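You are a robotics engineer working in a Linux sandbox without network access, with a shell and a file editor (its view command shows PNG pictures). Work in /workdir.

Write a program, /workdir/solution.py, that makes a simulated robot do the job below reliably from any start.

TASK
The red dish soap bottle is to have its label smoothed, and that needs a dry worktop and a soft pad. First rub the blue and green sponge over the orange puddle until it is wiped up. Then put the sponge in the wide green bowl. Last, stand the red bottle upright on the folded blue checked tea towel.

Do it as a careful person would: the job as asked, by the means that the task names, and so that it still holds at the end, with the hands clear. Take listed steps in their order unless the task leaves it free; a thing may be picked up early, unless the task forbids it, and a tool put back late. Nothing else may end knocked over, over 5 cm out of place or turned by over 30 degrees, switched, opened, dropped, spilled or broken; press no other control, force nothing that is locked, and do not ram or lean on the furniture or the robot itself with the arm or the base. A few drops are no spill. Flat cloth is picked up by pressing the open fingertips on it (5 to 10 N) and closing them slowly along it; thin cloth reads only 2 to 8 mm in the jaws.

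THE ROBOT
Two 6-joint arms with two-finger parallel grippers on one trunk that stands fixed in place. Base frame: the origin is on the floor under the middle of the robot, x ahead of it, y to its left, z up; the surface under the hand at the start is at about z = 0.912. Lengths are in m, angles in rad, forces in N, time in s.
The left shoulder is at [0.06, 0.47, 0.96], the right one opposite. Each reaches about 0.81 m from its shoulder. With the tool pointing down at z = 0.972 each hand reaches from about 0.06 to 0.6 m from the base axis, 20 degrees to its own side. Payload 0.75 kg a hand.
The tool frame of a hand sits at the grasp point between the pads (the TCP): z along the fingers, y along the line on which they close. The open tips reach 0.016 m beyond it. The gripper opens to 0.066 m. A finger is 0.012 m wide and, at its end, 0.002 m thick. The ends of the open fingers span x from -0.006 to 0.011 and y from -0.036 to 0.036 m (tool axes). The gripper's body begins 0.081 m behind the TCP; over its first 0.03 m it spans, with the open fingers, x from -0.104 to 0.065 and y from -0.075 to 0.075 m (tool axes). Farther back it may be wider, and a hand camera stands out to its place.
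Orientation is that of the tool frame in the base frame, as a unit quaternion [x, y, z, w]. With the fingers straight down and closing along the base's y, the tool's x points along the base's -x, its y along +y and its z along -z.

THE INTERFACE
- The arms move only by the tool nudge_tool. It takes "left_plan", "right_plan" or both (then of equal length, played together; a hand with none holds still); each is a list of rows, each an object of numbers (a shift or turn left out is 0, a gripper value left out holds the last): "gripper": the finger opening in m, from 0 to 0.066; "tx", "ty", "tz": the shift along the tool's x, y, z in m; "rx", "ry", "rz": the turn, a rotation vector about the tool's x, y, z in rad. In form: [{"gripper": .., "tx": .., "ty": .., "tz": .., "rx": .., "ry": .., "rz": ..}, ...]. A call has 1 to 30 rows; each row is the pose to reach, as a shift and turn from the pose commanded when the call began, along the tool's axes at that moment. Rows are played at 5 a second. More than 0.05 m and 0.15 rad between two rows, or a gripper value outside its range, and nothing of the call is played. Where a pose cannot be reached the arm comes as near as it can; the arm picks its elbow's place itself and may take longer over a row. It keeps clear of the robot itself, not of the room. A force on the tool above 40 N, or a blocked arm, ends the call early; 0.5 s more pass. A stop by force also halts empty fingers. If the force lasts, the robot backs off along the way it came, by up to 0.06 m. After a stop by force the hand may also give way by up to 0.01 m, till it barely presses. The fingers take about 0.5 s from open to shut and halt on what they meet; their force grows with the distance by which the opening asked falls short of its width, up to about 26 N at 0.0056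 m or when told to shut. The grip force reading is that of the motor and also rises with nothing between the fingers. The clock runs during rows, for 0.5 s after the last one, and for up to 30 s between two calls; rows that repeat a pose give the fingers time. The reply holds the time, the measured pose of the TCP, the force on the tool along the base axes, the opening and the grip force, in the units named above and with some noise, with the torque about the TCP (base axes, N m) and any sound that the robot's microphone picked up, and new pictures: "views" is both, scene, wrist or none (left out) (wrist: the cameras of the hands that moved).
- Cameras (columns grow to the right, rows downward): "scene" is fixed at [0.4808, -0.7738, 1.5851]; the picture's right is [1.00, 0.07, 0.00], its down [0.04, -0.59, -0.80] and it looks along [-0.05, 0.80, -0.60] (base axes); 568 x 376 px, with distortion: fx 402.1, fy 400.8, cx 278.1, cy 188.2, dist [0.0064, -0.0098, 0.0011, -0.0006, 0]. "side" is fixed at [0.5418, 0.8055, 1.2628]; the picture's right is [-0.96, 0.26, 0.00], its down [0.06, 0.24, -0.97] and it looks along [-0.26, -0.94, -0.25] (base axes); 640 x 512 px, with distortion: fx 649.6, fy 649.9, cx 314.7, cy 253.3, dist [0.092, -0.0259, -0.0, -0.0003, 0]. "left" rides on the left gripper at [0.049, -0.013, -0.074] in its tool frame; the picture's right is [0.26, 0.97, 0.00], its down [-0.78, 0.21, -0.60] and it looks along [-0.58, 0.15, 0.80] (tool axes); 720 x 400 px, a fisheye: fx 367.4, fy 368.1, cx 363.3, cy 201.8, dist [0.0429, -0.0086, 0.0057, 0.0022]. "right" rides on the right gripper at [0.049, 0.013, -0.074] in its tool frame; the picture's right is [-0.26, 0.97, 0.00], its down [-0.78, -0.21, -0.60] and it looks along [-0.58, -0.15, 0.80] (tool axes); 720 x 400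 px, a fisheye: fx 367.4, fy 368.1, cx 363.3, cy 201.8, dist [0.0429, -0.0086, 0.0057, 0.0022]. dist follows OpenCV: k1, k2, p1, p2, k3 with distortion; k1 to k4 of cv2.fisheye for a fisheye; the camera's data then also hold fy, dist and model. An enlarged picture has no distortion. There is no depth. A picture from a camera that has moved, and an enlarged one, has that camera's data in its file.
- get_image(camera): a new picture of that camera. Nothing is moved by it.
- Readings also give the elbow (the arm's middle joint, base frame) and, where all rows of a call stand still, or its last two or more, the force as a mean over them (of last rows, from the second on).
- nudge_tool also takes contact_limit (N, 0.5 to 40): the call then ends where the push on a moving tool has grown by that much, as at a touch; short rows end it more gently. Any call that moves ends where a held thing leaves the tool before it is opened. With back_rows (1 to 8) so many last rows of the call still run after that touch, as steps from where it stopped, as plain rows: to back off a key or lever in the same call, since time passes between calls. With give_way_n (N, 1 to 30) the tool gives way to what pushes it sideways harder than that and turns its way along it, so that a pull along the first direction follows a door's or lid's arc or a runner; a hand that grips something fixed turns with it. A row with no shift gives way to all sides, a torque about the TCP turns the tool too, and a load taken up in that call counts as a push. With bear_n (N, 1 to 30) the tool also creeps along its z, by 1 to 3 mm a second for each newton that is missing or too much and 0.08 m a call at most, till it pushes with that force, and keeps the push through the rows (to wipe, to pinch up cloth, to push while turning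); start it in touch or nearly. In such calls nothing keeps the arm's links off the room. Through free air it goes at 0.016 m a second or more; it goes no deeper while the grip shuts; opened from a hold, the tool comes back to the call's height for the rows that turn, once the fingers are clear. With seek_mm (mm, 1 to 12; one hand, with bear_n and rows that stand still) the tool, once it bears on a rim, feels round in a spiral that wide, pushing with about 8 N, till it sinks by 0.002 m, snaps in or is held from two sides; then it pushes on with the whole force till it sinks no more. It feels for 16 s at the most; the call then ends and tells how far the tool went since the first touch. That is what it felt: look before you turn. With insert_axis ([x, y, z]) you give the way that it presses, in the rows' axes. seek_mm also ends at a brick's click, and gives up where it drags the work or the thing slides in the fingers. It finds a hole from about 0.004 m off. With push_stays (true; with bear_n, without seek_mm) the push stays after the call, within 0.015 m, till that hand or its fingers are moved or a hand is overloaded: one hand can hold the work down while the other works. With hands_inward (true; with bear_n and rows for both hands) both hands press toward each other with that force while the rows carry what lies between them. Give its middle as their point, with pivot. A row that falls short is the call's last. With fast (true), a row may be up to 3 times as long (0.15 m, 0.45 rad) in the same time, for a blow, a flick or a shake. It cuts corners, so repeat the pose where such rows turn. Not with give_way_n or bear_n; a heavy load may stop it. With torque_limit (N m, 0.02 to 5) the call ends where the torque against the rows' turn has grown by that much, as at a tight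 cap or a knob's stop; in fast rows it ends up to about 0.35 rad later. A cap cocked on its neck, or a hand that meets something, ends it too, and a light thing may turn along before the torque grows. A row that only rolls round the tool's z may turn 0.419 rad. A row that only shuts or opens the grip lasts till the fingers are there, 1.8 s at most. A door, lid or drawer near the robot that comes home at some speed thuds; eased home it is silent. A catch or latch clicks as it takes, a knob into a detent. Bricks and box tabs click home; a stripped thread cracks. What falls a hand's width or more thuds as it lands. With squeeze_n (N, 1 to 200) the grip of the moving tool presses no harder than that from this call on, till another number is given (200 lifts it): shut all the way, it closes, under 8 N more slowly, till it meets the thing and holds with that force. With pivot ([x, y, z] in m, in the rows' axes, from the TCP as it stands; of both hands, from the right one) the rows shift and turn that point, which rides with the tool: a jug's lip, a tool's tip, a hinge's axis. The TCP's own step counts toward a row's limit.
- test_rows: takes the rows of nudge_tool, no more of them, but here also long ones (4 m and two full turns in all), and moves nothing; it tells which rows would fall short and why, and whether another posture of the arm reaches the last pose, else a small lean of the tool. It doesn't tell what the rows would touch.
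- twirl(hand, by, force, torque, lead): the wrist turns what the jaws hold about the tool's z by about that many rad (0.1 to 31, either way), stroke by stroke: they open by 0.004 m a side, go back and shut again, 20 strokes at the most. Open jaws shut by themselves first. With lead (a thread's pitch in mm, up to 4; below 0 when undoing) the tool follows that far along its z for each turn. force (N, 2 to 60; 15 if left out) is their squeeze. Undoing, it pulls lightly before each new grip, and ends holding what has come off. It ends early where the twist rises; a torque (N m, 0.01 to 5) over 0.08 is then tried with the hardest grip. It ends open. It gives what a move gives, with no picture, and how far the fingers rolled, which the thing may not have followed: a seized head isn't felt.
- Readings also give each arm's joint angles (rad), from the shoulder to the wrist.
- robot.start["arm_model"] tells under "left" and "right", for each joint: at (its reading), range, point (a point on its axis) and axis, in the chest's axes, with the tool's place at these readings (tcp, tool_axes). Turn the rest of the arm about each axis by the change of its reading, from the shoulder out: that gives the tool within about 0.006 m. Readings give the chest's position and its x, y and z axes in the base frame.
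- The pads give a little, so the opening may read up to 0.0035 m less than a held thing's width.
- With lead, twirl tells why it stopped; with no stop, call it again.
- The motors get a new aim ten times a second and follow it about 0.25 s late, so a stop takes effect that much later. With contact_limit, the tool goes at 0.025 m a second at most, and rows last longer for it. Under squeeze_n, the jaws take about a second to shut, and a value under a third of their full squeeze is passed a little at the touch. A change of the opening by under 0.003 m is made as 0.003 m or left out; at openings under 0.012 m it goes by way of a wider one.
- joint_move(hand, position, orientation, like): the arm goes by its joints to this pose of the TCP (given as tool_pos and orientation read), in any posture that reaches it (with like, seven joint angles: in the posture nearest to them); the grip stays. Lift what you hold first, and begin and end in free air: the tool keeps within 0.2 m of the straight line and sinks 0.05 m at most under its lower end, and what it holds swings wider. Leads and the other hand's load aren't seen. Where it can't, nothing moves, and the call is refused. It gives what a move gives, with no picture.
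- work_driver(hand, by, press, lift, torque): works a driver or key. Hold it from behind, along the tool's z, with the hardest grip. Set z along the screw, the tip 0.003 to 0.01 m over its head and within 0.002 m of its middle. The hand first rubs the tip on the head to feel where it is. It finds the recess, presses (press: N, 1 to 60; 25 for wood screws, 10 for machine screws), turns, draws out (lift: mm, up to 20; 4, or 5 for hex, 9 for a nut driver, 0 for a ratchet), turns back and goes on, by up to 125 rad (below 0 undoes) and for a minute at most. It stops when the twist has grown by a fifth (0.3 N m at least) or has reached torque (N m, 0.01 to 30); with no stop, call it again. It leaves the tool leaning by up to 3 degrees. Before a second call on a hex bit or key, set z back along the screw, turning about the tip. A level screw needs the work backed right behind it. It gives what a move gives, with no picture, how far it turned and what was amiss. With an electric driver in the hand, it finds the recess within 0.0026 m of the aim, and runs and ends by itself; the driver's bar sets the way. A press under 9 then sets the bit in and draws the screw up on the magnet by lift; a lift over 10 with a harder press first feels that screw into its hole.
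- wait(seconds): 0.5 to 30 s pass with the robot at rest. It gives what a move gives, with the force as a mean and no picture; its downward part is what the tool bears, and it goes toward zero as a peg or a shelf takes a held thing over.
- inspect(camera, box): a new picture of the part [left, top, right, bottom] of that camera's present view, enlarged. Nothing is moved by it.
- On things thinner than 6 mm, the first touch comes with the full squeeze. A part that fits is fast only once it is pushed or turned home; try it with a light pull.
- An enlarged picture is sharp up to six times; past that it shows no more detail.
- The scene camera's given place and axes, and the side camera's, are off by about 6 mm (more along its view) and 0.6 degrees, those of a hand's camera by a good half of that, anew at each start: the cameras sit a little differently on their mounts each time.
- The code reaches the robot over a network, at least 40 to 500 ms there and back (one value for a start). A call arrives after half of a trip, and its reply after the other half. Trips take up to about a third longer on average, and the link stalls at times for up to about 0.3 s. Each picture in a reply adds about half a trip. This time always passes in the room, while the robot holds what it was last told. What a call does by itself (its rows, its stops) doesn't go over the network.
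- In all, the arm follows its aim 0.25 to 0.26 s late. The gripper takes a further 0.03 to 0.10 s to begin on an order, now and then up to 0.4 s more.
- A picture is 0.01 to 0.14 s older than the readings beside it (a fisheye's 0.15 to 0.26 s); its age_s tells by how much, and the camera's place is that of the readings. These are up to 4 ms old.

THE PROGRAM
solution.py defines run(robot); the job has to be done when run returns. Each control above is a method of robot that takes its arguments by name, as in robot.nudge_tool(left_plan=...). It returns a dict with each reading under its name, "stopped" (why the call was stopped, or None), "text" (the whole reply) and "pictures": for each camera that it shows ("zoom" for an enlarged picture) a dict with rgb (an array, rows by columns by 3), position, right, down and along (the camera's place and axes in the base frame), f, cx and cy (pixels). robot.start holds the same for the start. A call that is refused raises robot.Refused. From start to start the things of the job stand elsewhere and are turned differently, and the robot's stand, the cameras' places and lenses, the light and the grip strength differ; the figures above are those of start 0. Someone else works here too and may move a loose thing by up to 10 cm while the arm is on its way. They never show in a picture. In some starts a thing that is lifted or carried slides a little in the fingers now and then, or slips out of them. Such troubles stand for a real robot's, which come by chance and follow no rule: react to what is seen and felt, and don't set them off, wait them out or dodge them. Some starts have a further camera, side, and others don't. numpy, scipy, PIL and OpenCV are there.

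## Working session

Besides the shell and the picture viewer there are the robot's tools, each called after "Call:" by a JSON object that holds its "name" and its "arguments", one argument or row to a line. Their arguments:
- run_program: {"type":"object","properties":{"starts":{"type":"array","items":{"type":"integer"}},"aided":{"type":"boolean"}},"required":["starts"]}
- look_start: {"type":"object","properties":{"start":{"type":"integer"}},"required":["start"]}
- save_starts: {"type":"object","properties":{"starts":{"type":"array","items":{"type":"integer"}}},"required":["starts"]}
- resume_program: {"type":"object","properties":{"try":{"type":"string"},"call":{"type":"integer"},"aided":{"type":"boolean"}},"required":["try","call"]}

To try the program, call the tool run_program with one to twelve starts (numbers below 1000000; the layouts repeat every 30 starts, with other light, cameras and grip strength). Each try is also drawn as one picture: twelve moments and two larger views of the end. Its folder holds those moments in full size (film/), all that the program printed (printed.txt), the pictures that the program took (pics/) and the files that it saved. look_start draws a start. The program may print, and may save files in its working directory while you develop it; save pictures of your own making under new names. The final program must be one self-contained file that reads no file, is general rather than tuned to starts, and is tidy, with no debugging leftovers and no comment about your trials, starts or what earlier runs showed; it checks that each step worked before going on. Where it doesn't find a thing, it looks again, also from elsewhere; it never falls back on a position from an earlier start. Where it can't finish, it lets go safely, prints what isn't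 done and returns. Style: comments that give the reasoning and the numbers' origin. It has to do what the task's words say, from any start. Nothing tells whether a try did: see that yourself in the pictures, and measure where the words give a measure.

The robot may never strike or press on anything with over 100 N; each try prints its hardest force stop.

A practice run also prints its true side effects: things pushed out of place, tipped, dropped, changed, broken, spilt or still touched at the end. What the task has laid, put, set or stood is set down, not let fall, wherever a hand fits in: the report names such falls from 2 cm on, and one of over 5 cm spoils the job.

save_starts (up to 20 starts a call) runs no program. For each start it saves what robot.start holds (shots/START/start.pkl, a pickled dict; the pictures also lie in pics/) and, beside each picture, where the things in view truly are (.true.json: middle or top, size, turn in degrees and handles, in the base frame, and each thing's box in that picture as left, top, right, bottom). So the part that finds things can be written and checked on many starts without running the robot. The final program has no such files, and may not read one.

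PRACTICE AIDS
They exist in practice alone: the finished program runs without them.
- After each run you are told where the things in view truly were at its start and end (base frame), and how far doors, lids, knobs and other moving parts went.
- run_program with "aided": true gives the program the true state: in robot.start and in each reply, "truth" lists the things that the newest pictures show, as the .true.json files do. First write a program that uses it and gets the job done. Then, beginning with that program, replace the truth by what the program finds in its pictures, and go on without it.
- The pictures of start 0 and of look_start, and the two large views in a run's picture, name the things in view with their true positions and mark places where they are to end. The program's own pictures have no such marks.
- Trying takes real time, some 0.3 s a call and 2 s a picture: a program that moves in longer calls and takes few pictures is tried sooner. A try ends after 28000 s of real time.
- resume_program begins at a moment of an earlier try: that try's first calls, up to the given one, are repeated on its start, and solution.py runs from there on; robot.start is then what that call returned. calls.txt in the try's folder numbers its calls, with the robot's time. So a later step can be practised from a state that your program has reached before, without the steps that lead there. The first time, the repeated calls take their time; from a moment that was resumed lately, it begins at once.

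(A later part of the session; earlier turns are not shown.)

```bash
cd /workdir && sed -n 420,720p dev/src/d_task.py; cat dev/src/z_debug.py; cat dev/log.sh
```

```text
        arm = self.right
        axes, path = self.wiping_lanes(dirt, self.sponge_height - depth)
        self.travel(arm, at_height(path[0], self.sponge_height + self.SPONGE_LIFT), axes, step=0.02, within=0.008)
        self.move(arm, path[0], axes, step=0.007)
        self.drive(arm, [pose for a, b in zip(path, path[1:]) for pose in arm.line(b, axes, 0.02, start=(a, axes))], hold=2)
        self.view('left'); self.view('right')  #D
        self.move(arm, at_height(arm.position, self.sponge_height + self.SPONGE_LIFT), axes, step=0.01, within=0.006)

    def dirt_left(self, warmth):
        """The worktop points at the puddle's place that are warmer in colour than the rest."""
        arm = self.right
        heading = arm.heading_to(self.puddle.place)
        aside = at_height(self.puddle.place, self.sponge_height + self.SPONGE_LIFT) - 0.13 * level(heading)
        self.travel(arm, aside, tool_axes(heading, self.sponge_tilt), step=0.02, within=0.008)
        steps = np.arange(-0.1, 0.101, 0.002)
        points = self.puddle.place + box(steps, steps, [0.0])
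        beyond = beyond_hull(hull_of(self.puddle.points[:, :2]), points[:, :2])
        seen, dirty = np.zeros(len(points), bool), np.zeros(len(points), bool)

        def blurred(values):
            """Over 14 mm, which evens out the worktop's speckle."""
            return cv2.blur(values.reshape(len(steps), -1).astype(np.float32), (7, 7)).ravel()

        for swing in (0.0, -0.3, 0.3):
            self.stand_back(self.left, swing)
            for camera in self.fixed + ["left"]:
                view = self.view(camera)
                clear = view.sees(points)
                for body in (self.bottle.put(BOTTLE_BODY), self.bowl.put(BOWL_BODY), arm.put(self.load)):
                    clear &= ~view.covers(body, points, 0.012)
                warm = view.read(view.warmth, view.project(points)[None])[0]
                if (clear & (beyond > 0.015)).sum() < 500:
                    continue
                warm = blurred((warm - np.median(warm[clear & (beyond > 0.015)])) * clear)
                # Rubbing smears the puddle by up to 2 cm.
                seen, dirty = seen | clear, dirty | (clear & (beyond < 0.02) & (warm > warmth))
                print('dirt', camera, clear[beyond < 0].mean(), warm[beyond < 0.02].max()); show('dirt', view, [self.puddle.points])  #D
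            if seen[beyond < 0].mean() > 0.97:
                break
        # What no camera could see counts as still wet.
        return points[dirty | (~seen & (beyond < -0.005))]

    def wipe(self):
        if self.held != "sponge":
            self.pick_sponge()
        dirt = self.puddle.points
        # Each round presses harder; the fingertips' corners start 10 mm up. A faint tint that
        # outlasts several rounds is no liquid but light thrown back by the bottle.
        for depth, warmth in ((0.003, 0.07), (0.005, 0.09), (0.007, 0.13), (0.008, 0.2)):
            self.locate_bottle()
            self.locate_bowl()
            self.rub(dirt, depth)
            dirt = self.dirt_left(warmth)
            if not len(dirt):
                return
        raise Setback("some of the puddle is still there")

    def sponge_in_bowl(self):
        """Whether the sponge's blue sides show in the bowl's well."""
        steps = np.arange(-0.06, 0.061, 0.002)
        points = at_height(self.bowl.place, 0.025) + box(steps, steps, [0.0])
        for camera in self.fixed + list(self.arms):
            view = self.view(camera)
            blue = view.read(view.blue, view.project(points)[None])[0] * view.sees(points)
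            print('blue in bowl', camera, blue.sum() * 0.002 ** 2); show('inbowl', view, [points])  #D
            # A fifth of the sponge's short side.
            if blue.sum() * 0.002 ** 2 > 0.2 * SPONGE_W * SPONGE_H:
                return True
        return False

    def bowl_pose(self, lift):
        """The hand's pose with the sponge `lift` m over the bowl's floor, as central as it reaches."""
        arm = self.right
        heading = arm.heading_to(self.bowl.place)
        for short, more in sorted(itertools.product(np.arange(0, 0.041, 0.005), np.radians(np.arange(0, 21, 2))),
                                  key=lambda option: option[0] / 0.005 + option[1] / np.radians(3)):
            position = at_height(self.bowl.place, self.sponge_height + BOWL_FLOOR) - short * level(heading)
            axes = tool_axes(heading, self.sponge_tilt + more)
            if arm.reaches(position + 0.03 * UP, axes):
                return position + lift * UP, axes
        raise Setback("the bowl is out of reach")

    def stow_sponge(self):
        arm = self.right
        self.locate_bowl()
        if self.held != "sponge":
            if self.sponge_in_bowl():
                return
            self.pick_sponge()
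        self.locate_bottle()
        # The sponge passes the rim with 1.5 cm to spare, and rises only just before it.
        over = BOWL_H - BOWL_FLOOR + 0.015
        for _ in range(3):
            aimed = self.bowl
            position, axes = self.bowl_pose(over)
            way = level(arm.heading_to(position))
            if apart(arm.position, aimed.place) > BOWL_R:
                before = at_height(aimed.place, self.sponge_height + self.SPONGE_LIFT) - (BOWL_R + 0.075) * way
                self.travel(arm, before, axes, step=0.02)
                self.locate_bowl()
                if apart(aimed.place, self.bowl.place) > 0.015:
                    continue
                self.move(arm, np.r_[before[:2], position[2]], axes, step=0.015, within=0.006)
            self.move(arm, position - 0.04 * way, axes, step=0.015)
            self.locate_bowl()
            if apart(aimed.place, self.bowl.place) < 0.015:
                break
        self.view('right')  #D
        self.move(arm, *self.bowl_pose(0.02), step=0.012, within=0.008)
        self.view('right')  #D
        # The well is hardly wider than the sponge, whose corners meet its slope above the floor.
        self.put_down_sponge(BOWL_FLOOR + 0.007)
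        self.stand_back(arm)
        self.locate_bowl()
        if not self.sponge_in_bowl():
            raise Setback("the sponge isn't in the bowl")

    # ----- The bottle --------------------------------------------------------------------------
    def carry_costs(self, arm, starts, goals):
        """For each start and goal, what it costs the arm to carry the bottle so: 1, and the risks."""
        ends = starts[:, None] - arm.shoulder, goals[None] - arm.shoulder
        r0, r1 = (np.hypot(end[..., 0], end[..., 1]) for end in ends)
        a0, a1 = (np.arctan2(end[..., 1], end[..., 0]) for end in ends)
        inward = r1 < r0 - Plan.CELL
        bowl = self.bowl.place - arm.shoulder
        gaps = np.array([np.hypot(radius * np.cos(angle) - bowl[0], radius * np.sin(angle) - bowl[1]) - BOWL_R - BOTTLE[0, 1]
                         for radius, angle in ((r0 + share * (r1 - r0), a0 + share * (a1 - a0)) for share in np.linspace(0, 1, 7))])
        # What is to spare of the reach, of the shoulder's strength, and of the room beside the
        # bowl (1 cm, unless it stood nearer). The last 3.5 cm of each cost up to half a carry more.
        spare = np.array([self.CAP_REACH - np.maximum(r0, r1), np.where(inward, self.strong - r0, 1.0),
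                          gaps.min(axis=0) - np.minimum(0.01, gaps[0] - 0.002)])
        cost = 1 + np.linalg.norm(ends[1] - ends[0], axis=2) + 0.5 * np.maximum(1 - spare / 0.035, 0).sum(axis=0)
        return np.where((spare.min(axis=0) < 0) | (r1 < self.CAP_NEAREST), np.inf, cost)

    def plan_carry(self, arms, start, towel):
        """Which of the arms takes the bottle, and whither: to the towel's middle, or on its way.

        Far out, an arm can swing the bottle round and push it farther, but not draw it in. The
        shoulders are so far apart that one arm's swing brings it nearer to the other's.
        """
        # Between bottle, towel, puddle and bowl there is worktop, and nothing else on it. The
        # foot has to stand wholly on the towel or wholly beside it, with 2.5 cm for errors.
        corners = np.array([start, towel.place, self.puddle.place, self.bowl.place])[:, :2]
        grid = box(Plan.X[::2], Plan.Y[::2], [TABLE])
        depth = towel_depth(towel, grid) / (BOTTLE[0, 1] + 0.025)
        places = np.vstack([towel.place, grid[(depth > 1) | (depth < -1) & (beyond_hull(hull_of(corners), grid[:, :2]) < 0.015)]])
        onward = np.minimum(*(self.carry_costs(arm, places, places) for arm in self.arms.values()))
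        remaining = np.r_[0.0, np.full(len(places) - 1, np.inf)]
        for _ in range(3):
            remaining = np.minimum(remaining, (onward + remaining).min(axis=1))
        totals = np.vstack([self.carry_costs(arm, at_height(start, 0)[None], places) + remaining for arm in arms])
        if not np.isfinite(totals.min()):
            raise Setback("the bottle can't be brought to the towel")
        which, place = np.unravel_index(totals.argmin(), totals.shape)
        print('plan', arms[which].side, start[:2], '->', places[place][:2], f'{totals.min():.2f} r {apart(start, arms[which].shoulder):.3f} -> {apart(places[place], arms[which].shoulder):.3f}') if hasattr(self, 'robot') else 0  #D
        return arms[which], places[place]

    def cap_pose(self, arm, bottle, back):
        """The hand's pose `back` m short of the cap, square to the bottle."""
        cap = bottle.put(self.CAP_HOLD * UP)
        heading = arm.heading_to(cap)
        # The cap is taken 3 mm deeper than the TCP, well clear of the fingers' ends.
        return cap + (0.003 - back) * level(heading), from_vector([*bottle.lean, 0.0]) @ tool_axes(heading, self.CAP_TILT)

    def sight_cap(self, arm, bottle, search=False):
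        """The bottle by the hand's camera, starting from where it is thought to be."""
        view = self.view(arm.side, past_bottle=False)
        guesses = [bottle, find_bottle(view, np.linspace(-0.02, 0.02, 5)) if search else None]
        # With its posture, the hand's error changes by up to 6 degrees: 2 cm at the cap.
        shifts = sorted(box([-0.012, 0, 0.012], np.linspace(-0.024, 0.024, 5), [0]), key=np.linalg.norm)[1:]
        guesses += [Thing(bottle.place + arm.axes @ shift, bottle.yaw, lean=bottle.lean) for shift in shifts]
        best = None
        for guess in filter(None, guesses):
            found = refine_bottle(view, guess)
            best = found if best is None or found.fit > best.fit else best
            if best.fit > 0.65:
                break
        tell('cap', best); show('bottle', view, [best.put(p) for p in BOTTLE_PIECES])  #D
        if best.fit < 0.45 or apart(best.put(CAP_LOW * UP), self.bottle.place) > 0.06:
            raise Setback("the bottle isn't where it was")
        return best

    def pick_bottle(self, arm):
        """Take the bottle by its cap: that is round, and the bottle hangs upright from it."""
        position, _ = self.cap_pose(arm, self.bottle, 0.15)
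        self.travel(arm, position, tool_axes(arm.heading_to(position), self.STEEP))
        bottle = self.sight_cap(arm, self.bottle, search=True)
        arm.swing(*self.cap_pose(arm, bottle, 0.13))
        for back in (0.09, 0.04, 0.0, 0.0, 0.0, 0.0, 0.0):
            self.move(arm, *self.cap_pose(arm, bottle, back), step=0.015)
            bottle = self.sight_cap(arm, bottle)
            position, axes = self.cap_pose(arm, bottle, back)
            miss = position - arm.position
            print(f'   back {back} miss {(miss @ axes * 1000).round(1)}')  #D
            if back == 0 and max(abs(miss @ axes[:, :2])) < 0.002 and np.linalg.norm(miss) < 0.005:
                break
        arm.grip(0.0)
        if not self.on_cap(arm):
            raise Setback("the fingers missed the cap")
        self.holder, self.held = arm, "bottle"
        self.load = (bottle.put(BOTTLE_BODY) - arm.position) @ arm.axes
        self.cap_height, self.cap_axes = arm.position[2] - TABLE, turn("z", -arm.heading_to(arm.position)) @ arm.axes
        self.bottle = Thing(at_height(arm.position, 0), bottle.yaw)

    @staticmethod
    def on_cap(arm):
        """On the cap the opening reads 26.5 mm; on the nozzle above it, 11 mm less."""
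        return 1.5 * CAP_R < arm.opening < 2.2 * CAP_R

    def haul(self, arm, radius, heading, lift):
        """Take the bottle along an arc round the shoulder, on which no joint has to turn back."""
        start = np.array([apart(arm.shoulder, arm.position), arm.heading_to(arm.position), arm.position[2] - TABLE])
        end = np.array([radius, heading, self.cap_height + lift])
        # Rows of 14 mm along the worktop, or 7 mm up or down.
        count = 1 + int(np.linalg.norm((end - start) * [1, radius, 2]) / 0.014)
        poses = []
        for radius, heading, height in np.linspace(start, end, count + 1)[1:]:
            position, axes = at_height(arm.shoulder + radius * level(heading), height), turn("z", heading) @ self.cap_axes
            poses.append((arm.by_elbow(position, axes) if start[0] > self.strong else position, axes))
        self.drive(arm, poses, hold=2)

    def carry_bottle(self, arm, goal):
        """Lift the bottle and carry it in short legs, after each of which height and grip are checked."""
        radius, heading = apart(arm.shoulder, arm.position), arm.heading_to(arm.position)
        arm.band = arm.LADEN
        self.drive(arm, [(arm.position, arm.axes)], hold=1)
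        # Rising at this slant is the shoulder's work alone, and so shows whether it is up to it.
        inward = apart(arm.shoulder, goal) < radius - 0.01 and arm.position[2] < TABLE + self.cap_height + 0.01
        start = np.array([radius - 0.35 * self.BOTTLE_LIFT * inward, heading])
        end = np.array([apart(arm.shoulder, goal), arm.heading_to(goal)])
        for point in np.linspace(start, end, 2 + int(apart(arm.position, goal) / 0.07)):
            for _ in range(3):
                self.haul(arm, *point, self.BOTTLE_LIFT)
                if not self.on_cap(arm):
                    raise Setback("the bottle has slid in the fingers")
                sag = TABLE + self.cap_height + self.BOTTLE_LIFT - arm.position[2]
                if abs(sag) < 0.005:
                    break
            if sag > 0.01:
                self.strong = min(self.strong, apart(arm.shoulder, arm.position) - 0.015)
                raise Setback("the arm can't bear the bottle so far out")

    def put_down_bottle(self, arm):
        """Lower the bottle till the hand bears on it with 5 N, and let go."""
        if arm.position[2] > TABLE + self.cap_height + 0.016:
            self.haul(arm, apart(arm.shoulder, arm.position), arm.heading_to(arm.position), 0.013)
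        for _ in range(3):
            before = arm.position[2]
            self.drive(arm, [(arm.position, arm.axes)], hold=9, bear_n=5, insert_axis=(-UP @ arm.axes).tolist())
            if arm.position[2] < TABLE + self.cap_height + TOWEL_H + 0.005 or before - arm.position[2] < 0.003:
                break
        self.bottle = Thing(at_height(arm.position, 0))
        self.release(arm)

    def stand_bottle(self):
        for _ in range(6):
            self.locate_bottle()
            towel = self.locate_towel()
            # So near the middle, the foot is 2.5 cm or more from any edge.
            if apart(self.bottle.place, towel.place) < TOWEL_W / 2 - BOTTLE[0, 1] - 0.025:
                return
            self.locate_bowl()
            arm, _ = self.plan_carry([self.left, self.right], self.bottle.place, towel)
            self.pick_bottle(arm)
            for _ in range(3):
                self.carry_bottle(arm, self.plan_carry([arm], arm.position, towel)[1])
                # The towel may have been moved meanwhile.
                aimed, towel = towel, self.locate_towel()
                if apart(aimed.place, towel.place) < 0.035:
                    break
            self.put_down_bottle(arm)
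            self.stand_back(arm)
        raise Setback("the bottle doesn't stand on the towel")


def run(robot):
    job = Job(robot)
    steps = [("finding the puddle", job.survey), ("wiping up the puddle", job.wipe),
             ("putting the sponge in the bowl", job.stow_sponge), ("standing the bottle on the towel", job.stand_bottle)]
    for k, (name, step) in enumerate(steps):
        print('=====', name)  #D
        try:
            job.attempt(step)
        except Setback as error:
            try:
                job.recover()
            except (Setback, robot.Refused) as further:
                print(f"The hands couldn't be cleared: {further}.")
            print(f"Not done ({error}): " + "; ".join(left for left, _ in steps[max(k, 1):]) + ".")
            return
    print("Done: the puddle is wiped up, the sponge is in the bowl, and the bottle stands on the towel.")


VERBOSE = False
np.set_printoptions(precision=4, suppress=True, linewidth=220)
def trace(arm, reply, goal, options):
    e = arm.position - goal[0]
    print(f"  [{reply['time']:.1f} {arm.side[0]}] p {arm.position} err {(e*1000).round(1)} rot {np.degrees(to_vector(arm.axes @ goal[1].T)).round(1)} F {reply[arm.side+'_wrist_force']} w {arm.opening} g {reply[arm.side+'_grasp_force']} q {np.round(reply[arm.side+'_joint angles'],2)[[0,1,3,4,5,6]]} {reply['stopped'] or ''} { {k: v for k, v in options.items() if k != 'insert_axis'} or ''}")
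    extra = [l for l in reply['text'].split('\n') if not l.startswith(('left', 'right', 'time', 'chest', 'stopped', 'stops so'))]
    if np.linalg.norm(e) > 0.03: print('TEXT', reply['text'].replace('\n', ' | '))
    if extra: print('     ', ' | '.join(extra)[:300])
def show(name, view, bodies):
    im = view.rgb[:, :, ::-1].copy()
    for b in bodies:
        h = hull_of(view.flat(b)); h2 = np.roll(h, -1, 0)
        uv = view.pixels((h[:, None] + (h2 - h)[:, None] * np.linspace(0, 1, 8)[:, None]).reshape(-1, 2))
        cv2.polylines(im, [np.clip(uv * 16, -3e4, 3e4).astype(np.int32)], True, (0, 255, 255), 1, cv2.LINE_AA, 4)
    show.n = getattr(show, 'n', 0) + 1
    cv2.imwrite(f'dbg_{show.n:02d}_{name}.jpg', im, [1, 92])
def tell(name, t):
    print(name, None if t is None else f'{t.place} yaw {np.degrees(t.yaw):.1f} lean {np.degrees(t.lean).round(1)} fit {t.fit:.2f}')
import builtins
def print(*args):
    text = ' '.join(map(str, args))
    with open('log.txt', 'a') as f: f.write(text + '\n')
    if text.startswith(('Setback', 'Done', 'Not done', 'The hands', 'NOT', 'DONE')): builtins.print(text[:200])
#!/bin/bash
# log.sh RUN_START [from-pattern] [to-pattern]: compact log (Q=1 keeps joint angles)
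f=$(ls -d /workdir/runs/${1%_*}_start${1#*_})/log.txt
q='s/ q \[[^]]*\]//'; [ -n "$Q" ] && q='s/xxxx//'
grep -v 'stops so far' $f | sed -n "/${2:-.}/,/${3:-NEVERMATCH}/p" | sed -E 's/ +/ /g; s/\[ /[/g; s/ \]/]/g; s/ rot \[[^]]*\]//; '"$q"'; s/; the commanded pose is now the measured one//; s/ \(the readings are from after the stop\)//; s/ \((right|left) hand\)//; s/the force on the tool passed its limit/FORCE/; s/ yaw 0.0 lean \[0. 0.\]//; s/ lean \[0. 0.\]//' | cut -c1-${W:-200}
```

```bash
cd /workdir && cat dev/src/b_vision.py
```

```text
# ---------------------------------------------------------------------------------------------
# Pictures
# ---------------------------------------------------------------------------------------------
class View:
    """A picture, its camera, its colour maps, and the bodies that stand in its way."""

    def __init__(self, picture, pose=None):
        self.rgb = picture["rgb"]
        self.height, self.width = self.rgb.shape[:2]
        self.focal = np.array([picture["f"], picture.get("fy", picture["f"])], float)
        self.middle = np.array([picture["cx"], picture["cy"]], float)
        self.fisheye = picture.get("model") == "fisheye"
        self.dist = np.array(picture.get("dist", np.zeros(5)), float)
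        self.position, self.axes = pose or self.given_pose(picture)
        self.screens = []
        self.smooth = smooth = cv2.GaussianBlur(self.rgb.astype(np.float32), (0, 0), 0.8)
        # Worktop and robot are grey and fill most of the darker half: they give the colour cast.
        sample = smooth[::6, ::6].reshape(-1, 3) + 1
        grey = sample.mean(axis=1)
        dull = (np.ptp(sample, axis=1) < 0.35 * grey) & (grey < np.percentile(grey, 70))
        cast = np.median(sample[dull] / grey[dull, None], axis=0) if dull.sum() > 100 else np.ones(3)
        red, green, blue = np.moveaxis(smooth / cast.astype(np.float32), 2, 0)
        self.light = (red + green + blue) / 3
        # Signed maps for finding edges, in grey levels.
        self.greenness = green - np.maximum(red, blue)
        self.coolness = np.maximum(green, blue) - red
        self.redness = red - np.maximum(green, blue)
        # Over the bare worktop's, the puddle's warmth is 0.5, that of a film left of it 0.1 to 0.3.
        self.warmth = (red - blue) / (self.light + 10)
        # Masks by ratios, which don't depend on the light's strength. Typical ratios: pad 0.18
        # and bowl 0.4 green, bottle 0.6 red, puddle 0.24 red and 0.5 against blue, worktop 0.
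        red_ratio = self.redness / (red + 10)
        self.green = self.greenness > 0.075 * (green + 10)
        self.blue = (blue - red > 0.17 * (blue + 10)) & (blue > green)
        self.red = (red_ratio > 0.4) & (green - blue < 0.15 * red)
        self.orange = (red_ratio > 0.07) & (green - blue > 0.09 * (red + 10)) & (red - blue > 0.22 * (red + 10))

    @staticmethod
    def given_pose(picture):
        axes = np.array([picture["right"], picture["down"], picture["along"]], float).T
        return np.array(picture["position"], float), Rotation.from_matrix(axes).as_matrix()

    def flat(self, points):
        """Points in the distortion-free image plane, where straight edges stay straight."""
        local = (np.atleast_2d(points) - self.position) @ self.axes
        return local[:, :2] / np.maximum(local[:, 2:], 0.003)

    def pixels(self, xy):
        k = self.dist
        r2 = (xy ** 2).sum(axis=-1, keepdims=True)
        if self.fisheye:
            r = np.sqrt(r2) + 1e-9
            t = np.arctan(r)
            xy = xy / r * t * (1 + k[0] * t ** 2 + k[1] * t ** 4 + k[2] * t ** 6 + k[3] * t ** 8)
        else:
            # The polynomial folds back far outside the picture, so it is held at its rim's value.
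            r2 = np.minimum(r2, 1.5)
            x, y = xy[..., :1], xy[..., 1:]
            skew = np.concatenate([2 * k[2] * x * y + k[3] * (r2 + 2 * x * x),
                                   2 * k[3] * x * y + k[2] * (r2 + 2 * y * y)], axis=-1)
            xy = xy * (1 + k[0] * r2 + k[1] * r2 ** 2 + k[4] * r2 ** 3) + skew * (r2 < 1.5)
        return xy * self.focal + self.middle

    def project(self, points):
        return self.pixels(self.flat(points))

    def read(self, image, uv):
        """The image's values at pixels of any array shape; zero outside the picture."""
        maps = np.clip(uv, -9, 9999).astype(np.float32).reshape(-1, uv.shape[-2], 2)
        values = cv2.remap(image.astype(np.float32, copy=False), maps, None, cv2.INTER_LINEAR)
        return values.reshape(uv.shape[:-1] + image.shape[2:])

    def framed(self, uv):
        return (uv > 2).all(axis=1) & (uv < [self.width - 3, self.height - 3]).all(axis=1)

    def open_at(self, xy, distance, margin=0.0):
        """Which image-plane points, at that distance, lie in the picture and behind no screen."""
        free = self.framed(self.pixels(xy))
        for body in self.screens:
            if ((body - self.position) @ self.axes[:, 2]).max() < 0.01:
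                continue
            nearest = np.linalg.norm(body - self.position, axis=1).min()
            outline = hull_of(self.flat(body))
            near = free & (distance > nearest)
            near &= (xy > outline.min(axis=0) - margin).all(axis=1) & (xy < outline.max(axis=0) + margin).all(axis=1)
            if len(outline) > 2 and near.any():
                free[near] = beyond_hull(outline, xy[near]) > margin
        return free

    def sees(self, points):
        points = np.atleast_2d(points)
        return self.open_at(self.flat(points), np.linalg.norm(points - self.position, axis=1))

    def covers(self, body, points, margin=0.0):
        """Which points appear within the outline of a convex body, grown by `margin` m."""
        reach = np.linalg.norm(body.mean(axis=0) - self.position)
        return beyond_hull(hull_of(self.flat(body)), self.flat(points)) < margin / reach


class Plan:
    """A picture redrawn from above, for things of a known height over the worktop."""

    CELL = 0.004
    # All of the worktop that either hand can reach.
    X, Y = np.arange(0.15, 0.88, CELL), np.arange(-0.62, 0.66, CELL)

    def __init__(self, view, height):
        x, y = np.meshgrid(self.X, self.Y, indexing="ij")
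        self.view, self.shape = view, x.shape
        self.points = np.c_[x.ravel(), y.ravel(), np.full(x.size, TABLE + height)]
        self.uv = view.project(self.points).reshape(self.shape + (2,))
        self.seen = view.sees(self.points).reshape(self.shape)

    def draw(self, mask):
        return self.view.read(mask, self.uv)

    def within(self, body, margin):
        return self.view.covers(body, self.points, margin).reshape(self.shape)

    def best_match(self, inside, outside, depth_of, size, rim, yaws):
        """Slide a shape over the plan: `inside` votes within it, `outside` in a rim round it.

        Returns the score (1 at best), the place and the yaw.
        """
        n = int((size / 2 + rim) / self.CELL) + 1
        x, y = np.mgrid[-n:n + 1, -n:n + 1] * self.CELL
        inside, outside = inside.astype(np.float32), outside.astype(np.float32)
        best = (-np.inf, None, 0.0)
        for yaw in yaws:
            depth = depth_of(x * np.cos(yaw) + y * np.sin(yaw), y * np.cos(yaw) - x * np.sin(yaw))
            body, band = (depth > 0).astype(np.float32), ((depth <= 0) & (depth > -rim)).astype(np.float32)
            score = cv2.filter2D(inside, -1, body / body.sum(), borderType=cv2.BORDER_CONSTANT)
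            score += cv2.filter2D(outside, -1, band / band.sum(), borderType=cv2.BORDER_CONSTANT)
            if score.max() > best[0]:
                best = (float(score.max()), self.points[score.argmax()], yaw)
        return best


def rectangle_depth(length, width):
    return lambda x, y: np.minimum(length / 2 - abs(x), width / 2 - abs(y))


class Part(NamedTuple):
    """A convex body whose outline shows in a picture, except where it runs within `covers`."""
    body: np.ndarray
    # A map that drops by at least `contrast` at the outline, or a colour picture that changes so.
    feature: np.ndarray
    contrast: float
    covers: list = []


def edge_points(view, part, reach, count=64):
    """Search across a part's expected outline, `reach` pixels either way, for its edge.

    Returns the edge points in the image plane, and how many places were open to view.
    """
    body, feature, contrast, covers = part
    outline = hull_of(view.flat(body))
    sides = np.roll(outline, -1, axis=0) - outline
    ends = np.cumsum(np.linalg.norm(sides, axis=1))
    along = (np.arange(count) + 0.5) * ends[-1] / count
    side = np.searchsorted(ends, along)
    tangent = unit(sides[side])
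    xy = outline[side] + sides[side] - tangent * (ends[side] - along)[:, None]
    # A pixel of a fisheye covers more of the image plane the farther out it lies.
    normal = np.c_[tangent[:, 1], -tangent[:, 0]]
    pixel = 1e-4 / np.linalg.norm(view.pixels(xy + 1e-4 * normal) - view.pixels(xy), axis=1)[:, None]
    steps = np.arange(-reach - 2, reach + 2.1, 0.5)
    lines = xy[:, None] + steps[:, None] * (normal * pixel)[:, None]
    profile = sum(view.read(feature, view.pixels(lines + k * (tangent * pixel)[:, None])) for k in (-1, 0, 1)) / 3
    drop = profile[:, :-8] + profile[:, 2:-6] - profile[:, 6:-2] - profile[:, 8:]
    if feature.ndim == 3:
        drop = np.linalg.norm(drop, axis=2)
    at = (drop * (1 - 0.4 * (steps[4:-4] / reach) ** 2)).argmax(axis=1)
    rows = np.arange(count)
    found = lines[rows, at + 4]
    distance, margin = np.linalg.norm(body.mean(axis=0) - view.position), 4 / view.focal[0]
    is_open = view.open_at(xy, distance, margin)
    for other in covers:
        is_open &= beyond_hull(hull_of(view.flat(other)), xy) > 0
    good = is_open & view.open_at(found, distance, margin) & (drop[rows, at] / 2 > contrast)
    return found[good], int(is_open.sum())


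def fit_outline(view, parts, guess, spread, reaches):
    """Fit a model's outlines to the picture's edges.

    parts(x) lists the model's parts for the parameters x, and `spread` is how far each parameter
    may be from `guess`. Returns x and the share of the open outline that lies on an edge.
    """
    guess, spread = np.asarray(guess, float), np.asarray(spread, float)
    x, share = guess, 0.0
    for reach in reaches:
        edges = [edge_points(view, part, reach) for part in parts(x)]
        if sum(len(found) for found, _ in edges) < 10:
            return x, 0.0

        def misses(scaled):
            return view.focal[0] * np.concatenate([beyond_hull(hull_of(view.flat(part.body)), found)
                                                   for part, (found, _) in zip(parts(guess + scaled * spread), edges)])

        def residuals(scaled):
            # A logarithmic loss, so that edges of other things hardly count.
            soft = max(1.0, reach / 5)
            miss = misses(scaled) / soft
            return np.r_[np.sign(miss) * np.sqrt(np.log1p(miss ** 2)) * 0.7, scaled]

        scaled = least_squares(residuals, (x - guess) / spread, method="lm", max_nfev=120, xtol=1e-3, ftol=1e-3).x
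        x = guess + scaled * spread
        share = float((abs(misses(scaled)) < 2.5).sum() / max(20, sum(n for _, n in edges)))
    return x, share


# ---------------------------------------------------------------------------------------------
# The things
# ---------------------------------------------------------------------------------------------
class Thing:
    """Where something stands: the middle of its underside, its axes, and how well that fitted."""

    def __init__(self, place, yaw=0.0, fit=1.0, lean=(0.0, 0.0)):
        self.place, self.yaw, self.fit, self.lean = np.array(place, float), float(yaw), fit, np.array(lean)
        self.axes = from_vector([lean[0], lean[1], 0.0]) @ turn("z", yaw)

    def put(self, points):
        return self.place + points @ self.axes.T


def slab(low, high):
    return np.vstack([rounded_rectangle(SPONGE_L, SPONGE_W, SPONGE_CORNER, z) for z in (low, high)])


def ovals(rows):
    return np.vstack([oval(*row) for row in rows])


SPONGE_BODY, PAD_BODY = slab(0.0, SPONGE_H), slab(SPONGE_H - SPONGE_PAD, SPONGE_H)
BOWL_BODY = ovals([(BOWL_H, BOWL_R, BOWL_R, 2.0, 48), (0.0, BOWL_FOOT_R, BOWL_FOOT_R)])
# Belly, shoulder, neck, cap and nozzle overlap, as each has to be convex.
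BOTTLE_PIECES = [ovals(BOTTLE[:3]), ovals(BOTTLE[1:5]),
                 ovals([(CAP_LOW - 0.015, NECK_R, NECK_R), (CAP_LOW + 0.005, NECK_R, NECK_R)]),
                 ovals([(CAP_LOW, CAP_R, CAP_R), (CAP_HIGH, CAP_R, CAP_R)]),
                 ovals([(CAP_LOW + 0.005, NOZZLE_R, NOZZLE_R), (BOTTLE_H - 0.004, NOZZLE_R, NOZZLE_R),
                        (BOTTLE_H, NOZZLE_R - 0.002, NOZZLE_R - 0.002)])]
BOTTLE_BODY = np.vstack(BOTTLE_PIECES)


def find_bowl(view):
    plan = Plan(view, BOWL_H)
    green = plan.draw(view.green)
    score, place, _ = plan.best_match(green - 0.5 * (1 - green) * plan.seen, -green,
                                      lambda x, y: BOWL_R - np.hypot(x, y), 2 * BOWL_R, 0.02, [0.0])
    if score < 0.3:
        return None
    x, share = fit_outline(view, lambda x: [Part(Thing(at_height(x, 0)).put(BOWL_BODY), view.greenness, 12)],
                           place[:2], [0.02, 0.02], [6, 3])
    return Thing(at_height(x, 0), fit=share) if share > 0.3 else Thing(at_height(place, 0), fit=share)


def sponge_parts(view, sponge):
    return [Part(sponge.put(PAD_BODY), view.greenness, 4), Part(sponge.put(SPONGE_BODY), view.coolness, 6)]


def find_sponge(view, bowl, height=0.0):
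    """The sponge, `height` over the worktop: a pad-sized green patch that isn't part of the bowl."""
    plan = Plan(view, height + SPONGE_H - SPONGE_PAD / 2)
    counts = ~plan.within(bowl.put(BOWL_BODY), 0.004) if bowl else np.ones(plan.shape, bool)
    green = plan.draw(view.green) * counts
    score, place, yaw = plan.best_match(green - 0.5 * (1 - green) * (plan.seen & counts), -green,
                                        rectangle_depth(SPONGE_L, SPONGE_W), np.hypot(SPONGE_L, SPONGE_W),
                                        0.012, np.radians(np.arange(0, 180, 10)))
    if score < 0.35:
        return None
    x, share = fit_outline(view, lambda x: sponge_parts(view, Thing(at_height(x, height), x[2])),
                           [place[0], place[1], yaw], [0.01, 0.01, 0.3], [6, 4, 3])
    return Thing(at_height(x, height), x[2], share)


def refine_sponge(view, sponge, shift=0.008, lean=0.06, reaches=(24, 14, 8, 4, 3)):
    """The sponge's whole pose from a hand's camera, in the terms of that arm's readings.

    The hand leans by up to 6 degrees from its reading, so the sponge seems to lean the other way.
    """
    x, share = fit_outline(view, lambda x: sponge_parts(view, Thing(x[:3], x[3], lean=x[4:])),
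                           [*sponge.place, sponge.yaw, *sponge.lean], [shift] * 3 + [0.15, lean, lean], reaches)
    return Thing(x[:3], x[3], share, x[4:])


def find_towel(view):
    """The checked towel: a rectangle of its size in which blue and white alternate."""
    # Seen at a slant, its raised edges cover worktop behind it: look at two heights.
    cloth, bare = True, False
    for height in (0.7 * TOWEL_FOLD, 0.0):
        plan = Plan(view, height)
        check = cv2.morphologyEx((plan.draw(view.blue) > 0.5).astype(np.uint8), cv2.MORPH_CLOSE, np.ones((7, 7), np.uint8)) > 0
        # Over one repeat of the check (3.6 cm) its white pales the blue; plain blue things stay deep.
        check &= cv2.blur(plan.draw(view.coolness), (9, 9)) < 0.65 * cv2.blur(plan.draw(view.light), (9, 9))
        cloth, bare = cloth & check, bare | (~check & plan.seen)
    score, place, yaw = plan.best_match(1.0 * cloth - bare, -1.0 * cloth, rectangle_depth(TOWEL_L, TOWEL_W),
                                        np.hypot(TOWEL_L, TOWEL_W), 0.03, np.radians(np.arange(0, 180, 4)))
    return Thing(place, yaw, score) if score > 0.2 else None


def bottle_score(view, places, yaw):
    """For each place, how much of a standing bottle is red, less the red beside and above it."""
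    # The label, between the first two heights, is white.
    heights = np.array([0.015, 0.105, 0.12, 0.135, 0.15, 0.162, 0.174, 0.186])
    across = unit(np.cross(places - view.position, UP))
    facing = (across @ level(yaw))[:, None]
    wide, thick = (np.interp(heights, BOTTLE[:, 0], BOTTLE[:, k]) for k in (1, 2))
    half = np.sqrt((wide * facing) ** 2 + thick ** 2 * (1 - facing ** 2))
    axis = places[:, None] + heights[:, None] * UP
    # A hand's camera has only the bottle's top in its picture.
    shown = view.framed(view.project(axis.reshape(-1, 3))).reshape(len(places), -1)

    def red_at(offsets):
        points = axis + offsets[..., None] * across[:, None]
        red = view.read(view.red, view.project(points.reshape(-1, 3)).reshape(len(places), -1, 2))
        return (red * shown).sum(axis=1) / np.maximum(shown.sum(axis=1), 3)

    inside = np.mean([red_at(k * half) for k in (-0.75, 0, 0.75)], axis=0)
    beside = np.mean([red_at(k * (half + 0.008)) for k in (-1, 1)], axis=0)
    return inside - beside - 0.3 * view.read(view.red, view.project(places + (CAP_HIGH + 0.005) * UP)[:, None])[:, 0]


def matt_redness(view, place):
    """The redness without the gleams on a bottle at that place, which are up to 6 mm wide."""
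    size = int(0.003 * view.focal[0] / np.linalg.norm(place + CAP_LOW * UP - view.position)) * 2 + 3
    return cv2.morphologyEx(view.redness, cv2.MORPH_CLOSE, cv2.getStructuringElement(cv2.MORPH_ELLIPSE, (size, size)))


def bottle_parts(view, redness, bottle):
    belly, shoulder, neck, cap, nozzle = (bottle.put(piece) for piece in BOTTLE_PIECES)
    return [Part(belly, redness, 15, [shoulder]), Part(shoulder, redness, 15, [belly, neck, cap]),
            Part(neck, redness, 15, [shoulder, cap]), Part(cap, view.smooth, 15, [nozzle]),
            Part(nozzle, view.smooth, 15, [cap])]


def find_bottle(view, heights=(0.0,)):
    """The bottle, if it stands upright with its foot at about one of these heights."""
    places = box(Plan.X[::2], Plan.Y[::2], TABLE + np.array(heights))
    places = places[view.read(view.red, view.project(places + 0.17 * UP).reshape(len(Plan.X[::2]), -1, 2)).ravel() > 0.5]
    places = places[np.linalg.norm(places + CAP_LOW * UP - view.position, axis=1) > 0.06][:30000]
    if not len(places):
        return None
    best, reach = None, 14 if view.fisheye else 6
    for yaw in np.radians([0, 45, 90, 135]):
        scores = bottle_score(view, places, yaw)
        if scores.max() < 0.45:
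            continue
        place = places[scores.argmax()]
        redness = matt_redness(view, place)
        x, share = fit_outline(view, lambda x: bottle_parts(view, redness, Thing(x[:3], x[3]))[:4],
                               [*place, yaw], [0.02, 0.02, np.ptp(heights) / 3 + 1e-4, 0.6], [reach, reach * 2 // 3, 3])
        share *= bottle_score(view, x[None, :3], x[3])[0]
        if best is None or share > best.fit:
            best = Thing(x[:3], x[3], share)
    return best if best and best.fit > 0.25 else None


def refine_bottle(view, bottle):
    """The bottle's whole pose from a hand's camera; it is fitted by the cap, which is to be held."""
    def posed(x, fit=1.0):
        return Thing(x[:3] - Thing(np.zeros(3), x[3], lean=x[4:]).put(CAP_LOW * UP), x[3], fit, x[4:])

    redness = matt_redness(view, bottle.place)
    return posed(*fit_outline(view, lambda x: bottle_parts(view, redness, posed(x))[1:],
                              [*bottle.put(CAP_LOW * UP), bottle.yaw, *bottle.lean],
                              [0.008] * 3 + [0.4, 0.03, 0.03], (20, 12, 7, 4, 3)))


def find_puddle(view):
    """The puddle, with its worktop points: the most vividly orange patch of a puddle's size."""
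    plan = Plan(view, 0.0)
    # Red and green blur to orange along the bottle's edge; an opening takes such seams away.
    orange = cv2.morphologyEx(((plan.draw(view.orange) > 0.5) & plan.seen).astype(np.uint8),
                              cv2.MORPH_OPEN, np.ones((3, 3), np.uint8))
    vivid = plan.draw(view.redness / (view.light + 10))
    count, labels = cv2.connectedComponents(orange)
    # The puddle's vividness is 0.3 to 0.5, that of wood up to 0.2, of a dried stain 0.12. Where
    # the bottle mirrors the bowl it looks orange too, but that is over 0.65.
    best, most = None, 0.22
    for label in range(1, count):
        patch = labels == label
        if 0.0008 < patch.sum() * Plan.CELL ** 2 < 0.008 and most < np.percentile(vivid[patch], 70) < 0.62:
            best, most = patch, np.percentile(vivid[patch], 70)
    print('vivid', most) if VERBOSE else 0  #D
    if best is None:
        return None
    # The fit is the share of its border that is in view: where that is hidden, it may go on.
    border = (cv2.dilate(best.astype(np.uint8), np.ones((5, 5), np.uint8)) > 0) & ~best
    puddle = Thing(plan.points[best.ravel()].mean(axis=0), fit=float(plan.seen[border].mean()))
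    puddle.points = plan.points[best.ravel()]
    return puddle


def puddle_offset(view, puddle):
    """From where a camera sees the puddle to where it is known to be, or None if it is hidden.

    The known shape is slid over the picture, so that a part of the puddle is enough.
    """
    plan = Plan(view, 0.0)
    orange = (plan.draw(view.orange) > 0.5) & plan.seen
    near = np.linalg.norm(plan.points - puddle.place, axis=1).reshape(plan.shape) < 0.1
    cells = KDTree(puddle.points[:, :2] - puddle.place[:2])
    score, place, _ = plan.best_match(near * (orange - 0.5 * (plan.seen & ~orange)), -1.0 * orange,
                                      lambda x, y: 0.75 * Plan.CELL - cells.query(np.stack([x, y], axis=-1))[0],
                                      2 * np.linalg.norm(cells.data, axis=1).max() + 0.01, 0.01, [0.0])
    print('puddle offset', score, puddle.place - place)  #D
    return puddle.place - place if score > 0.25 else None
```

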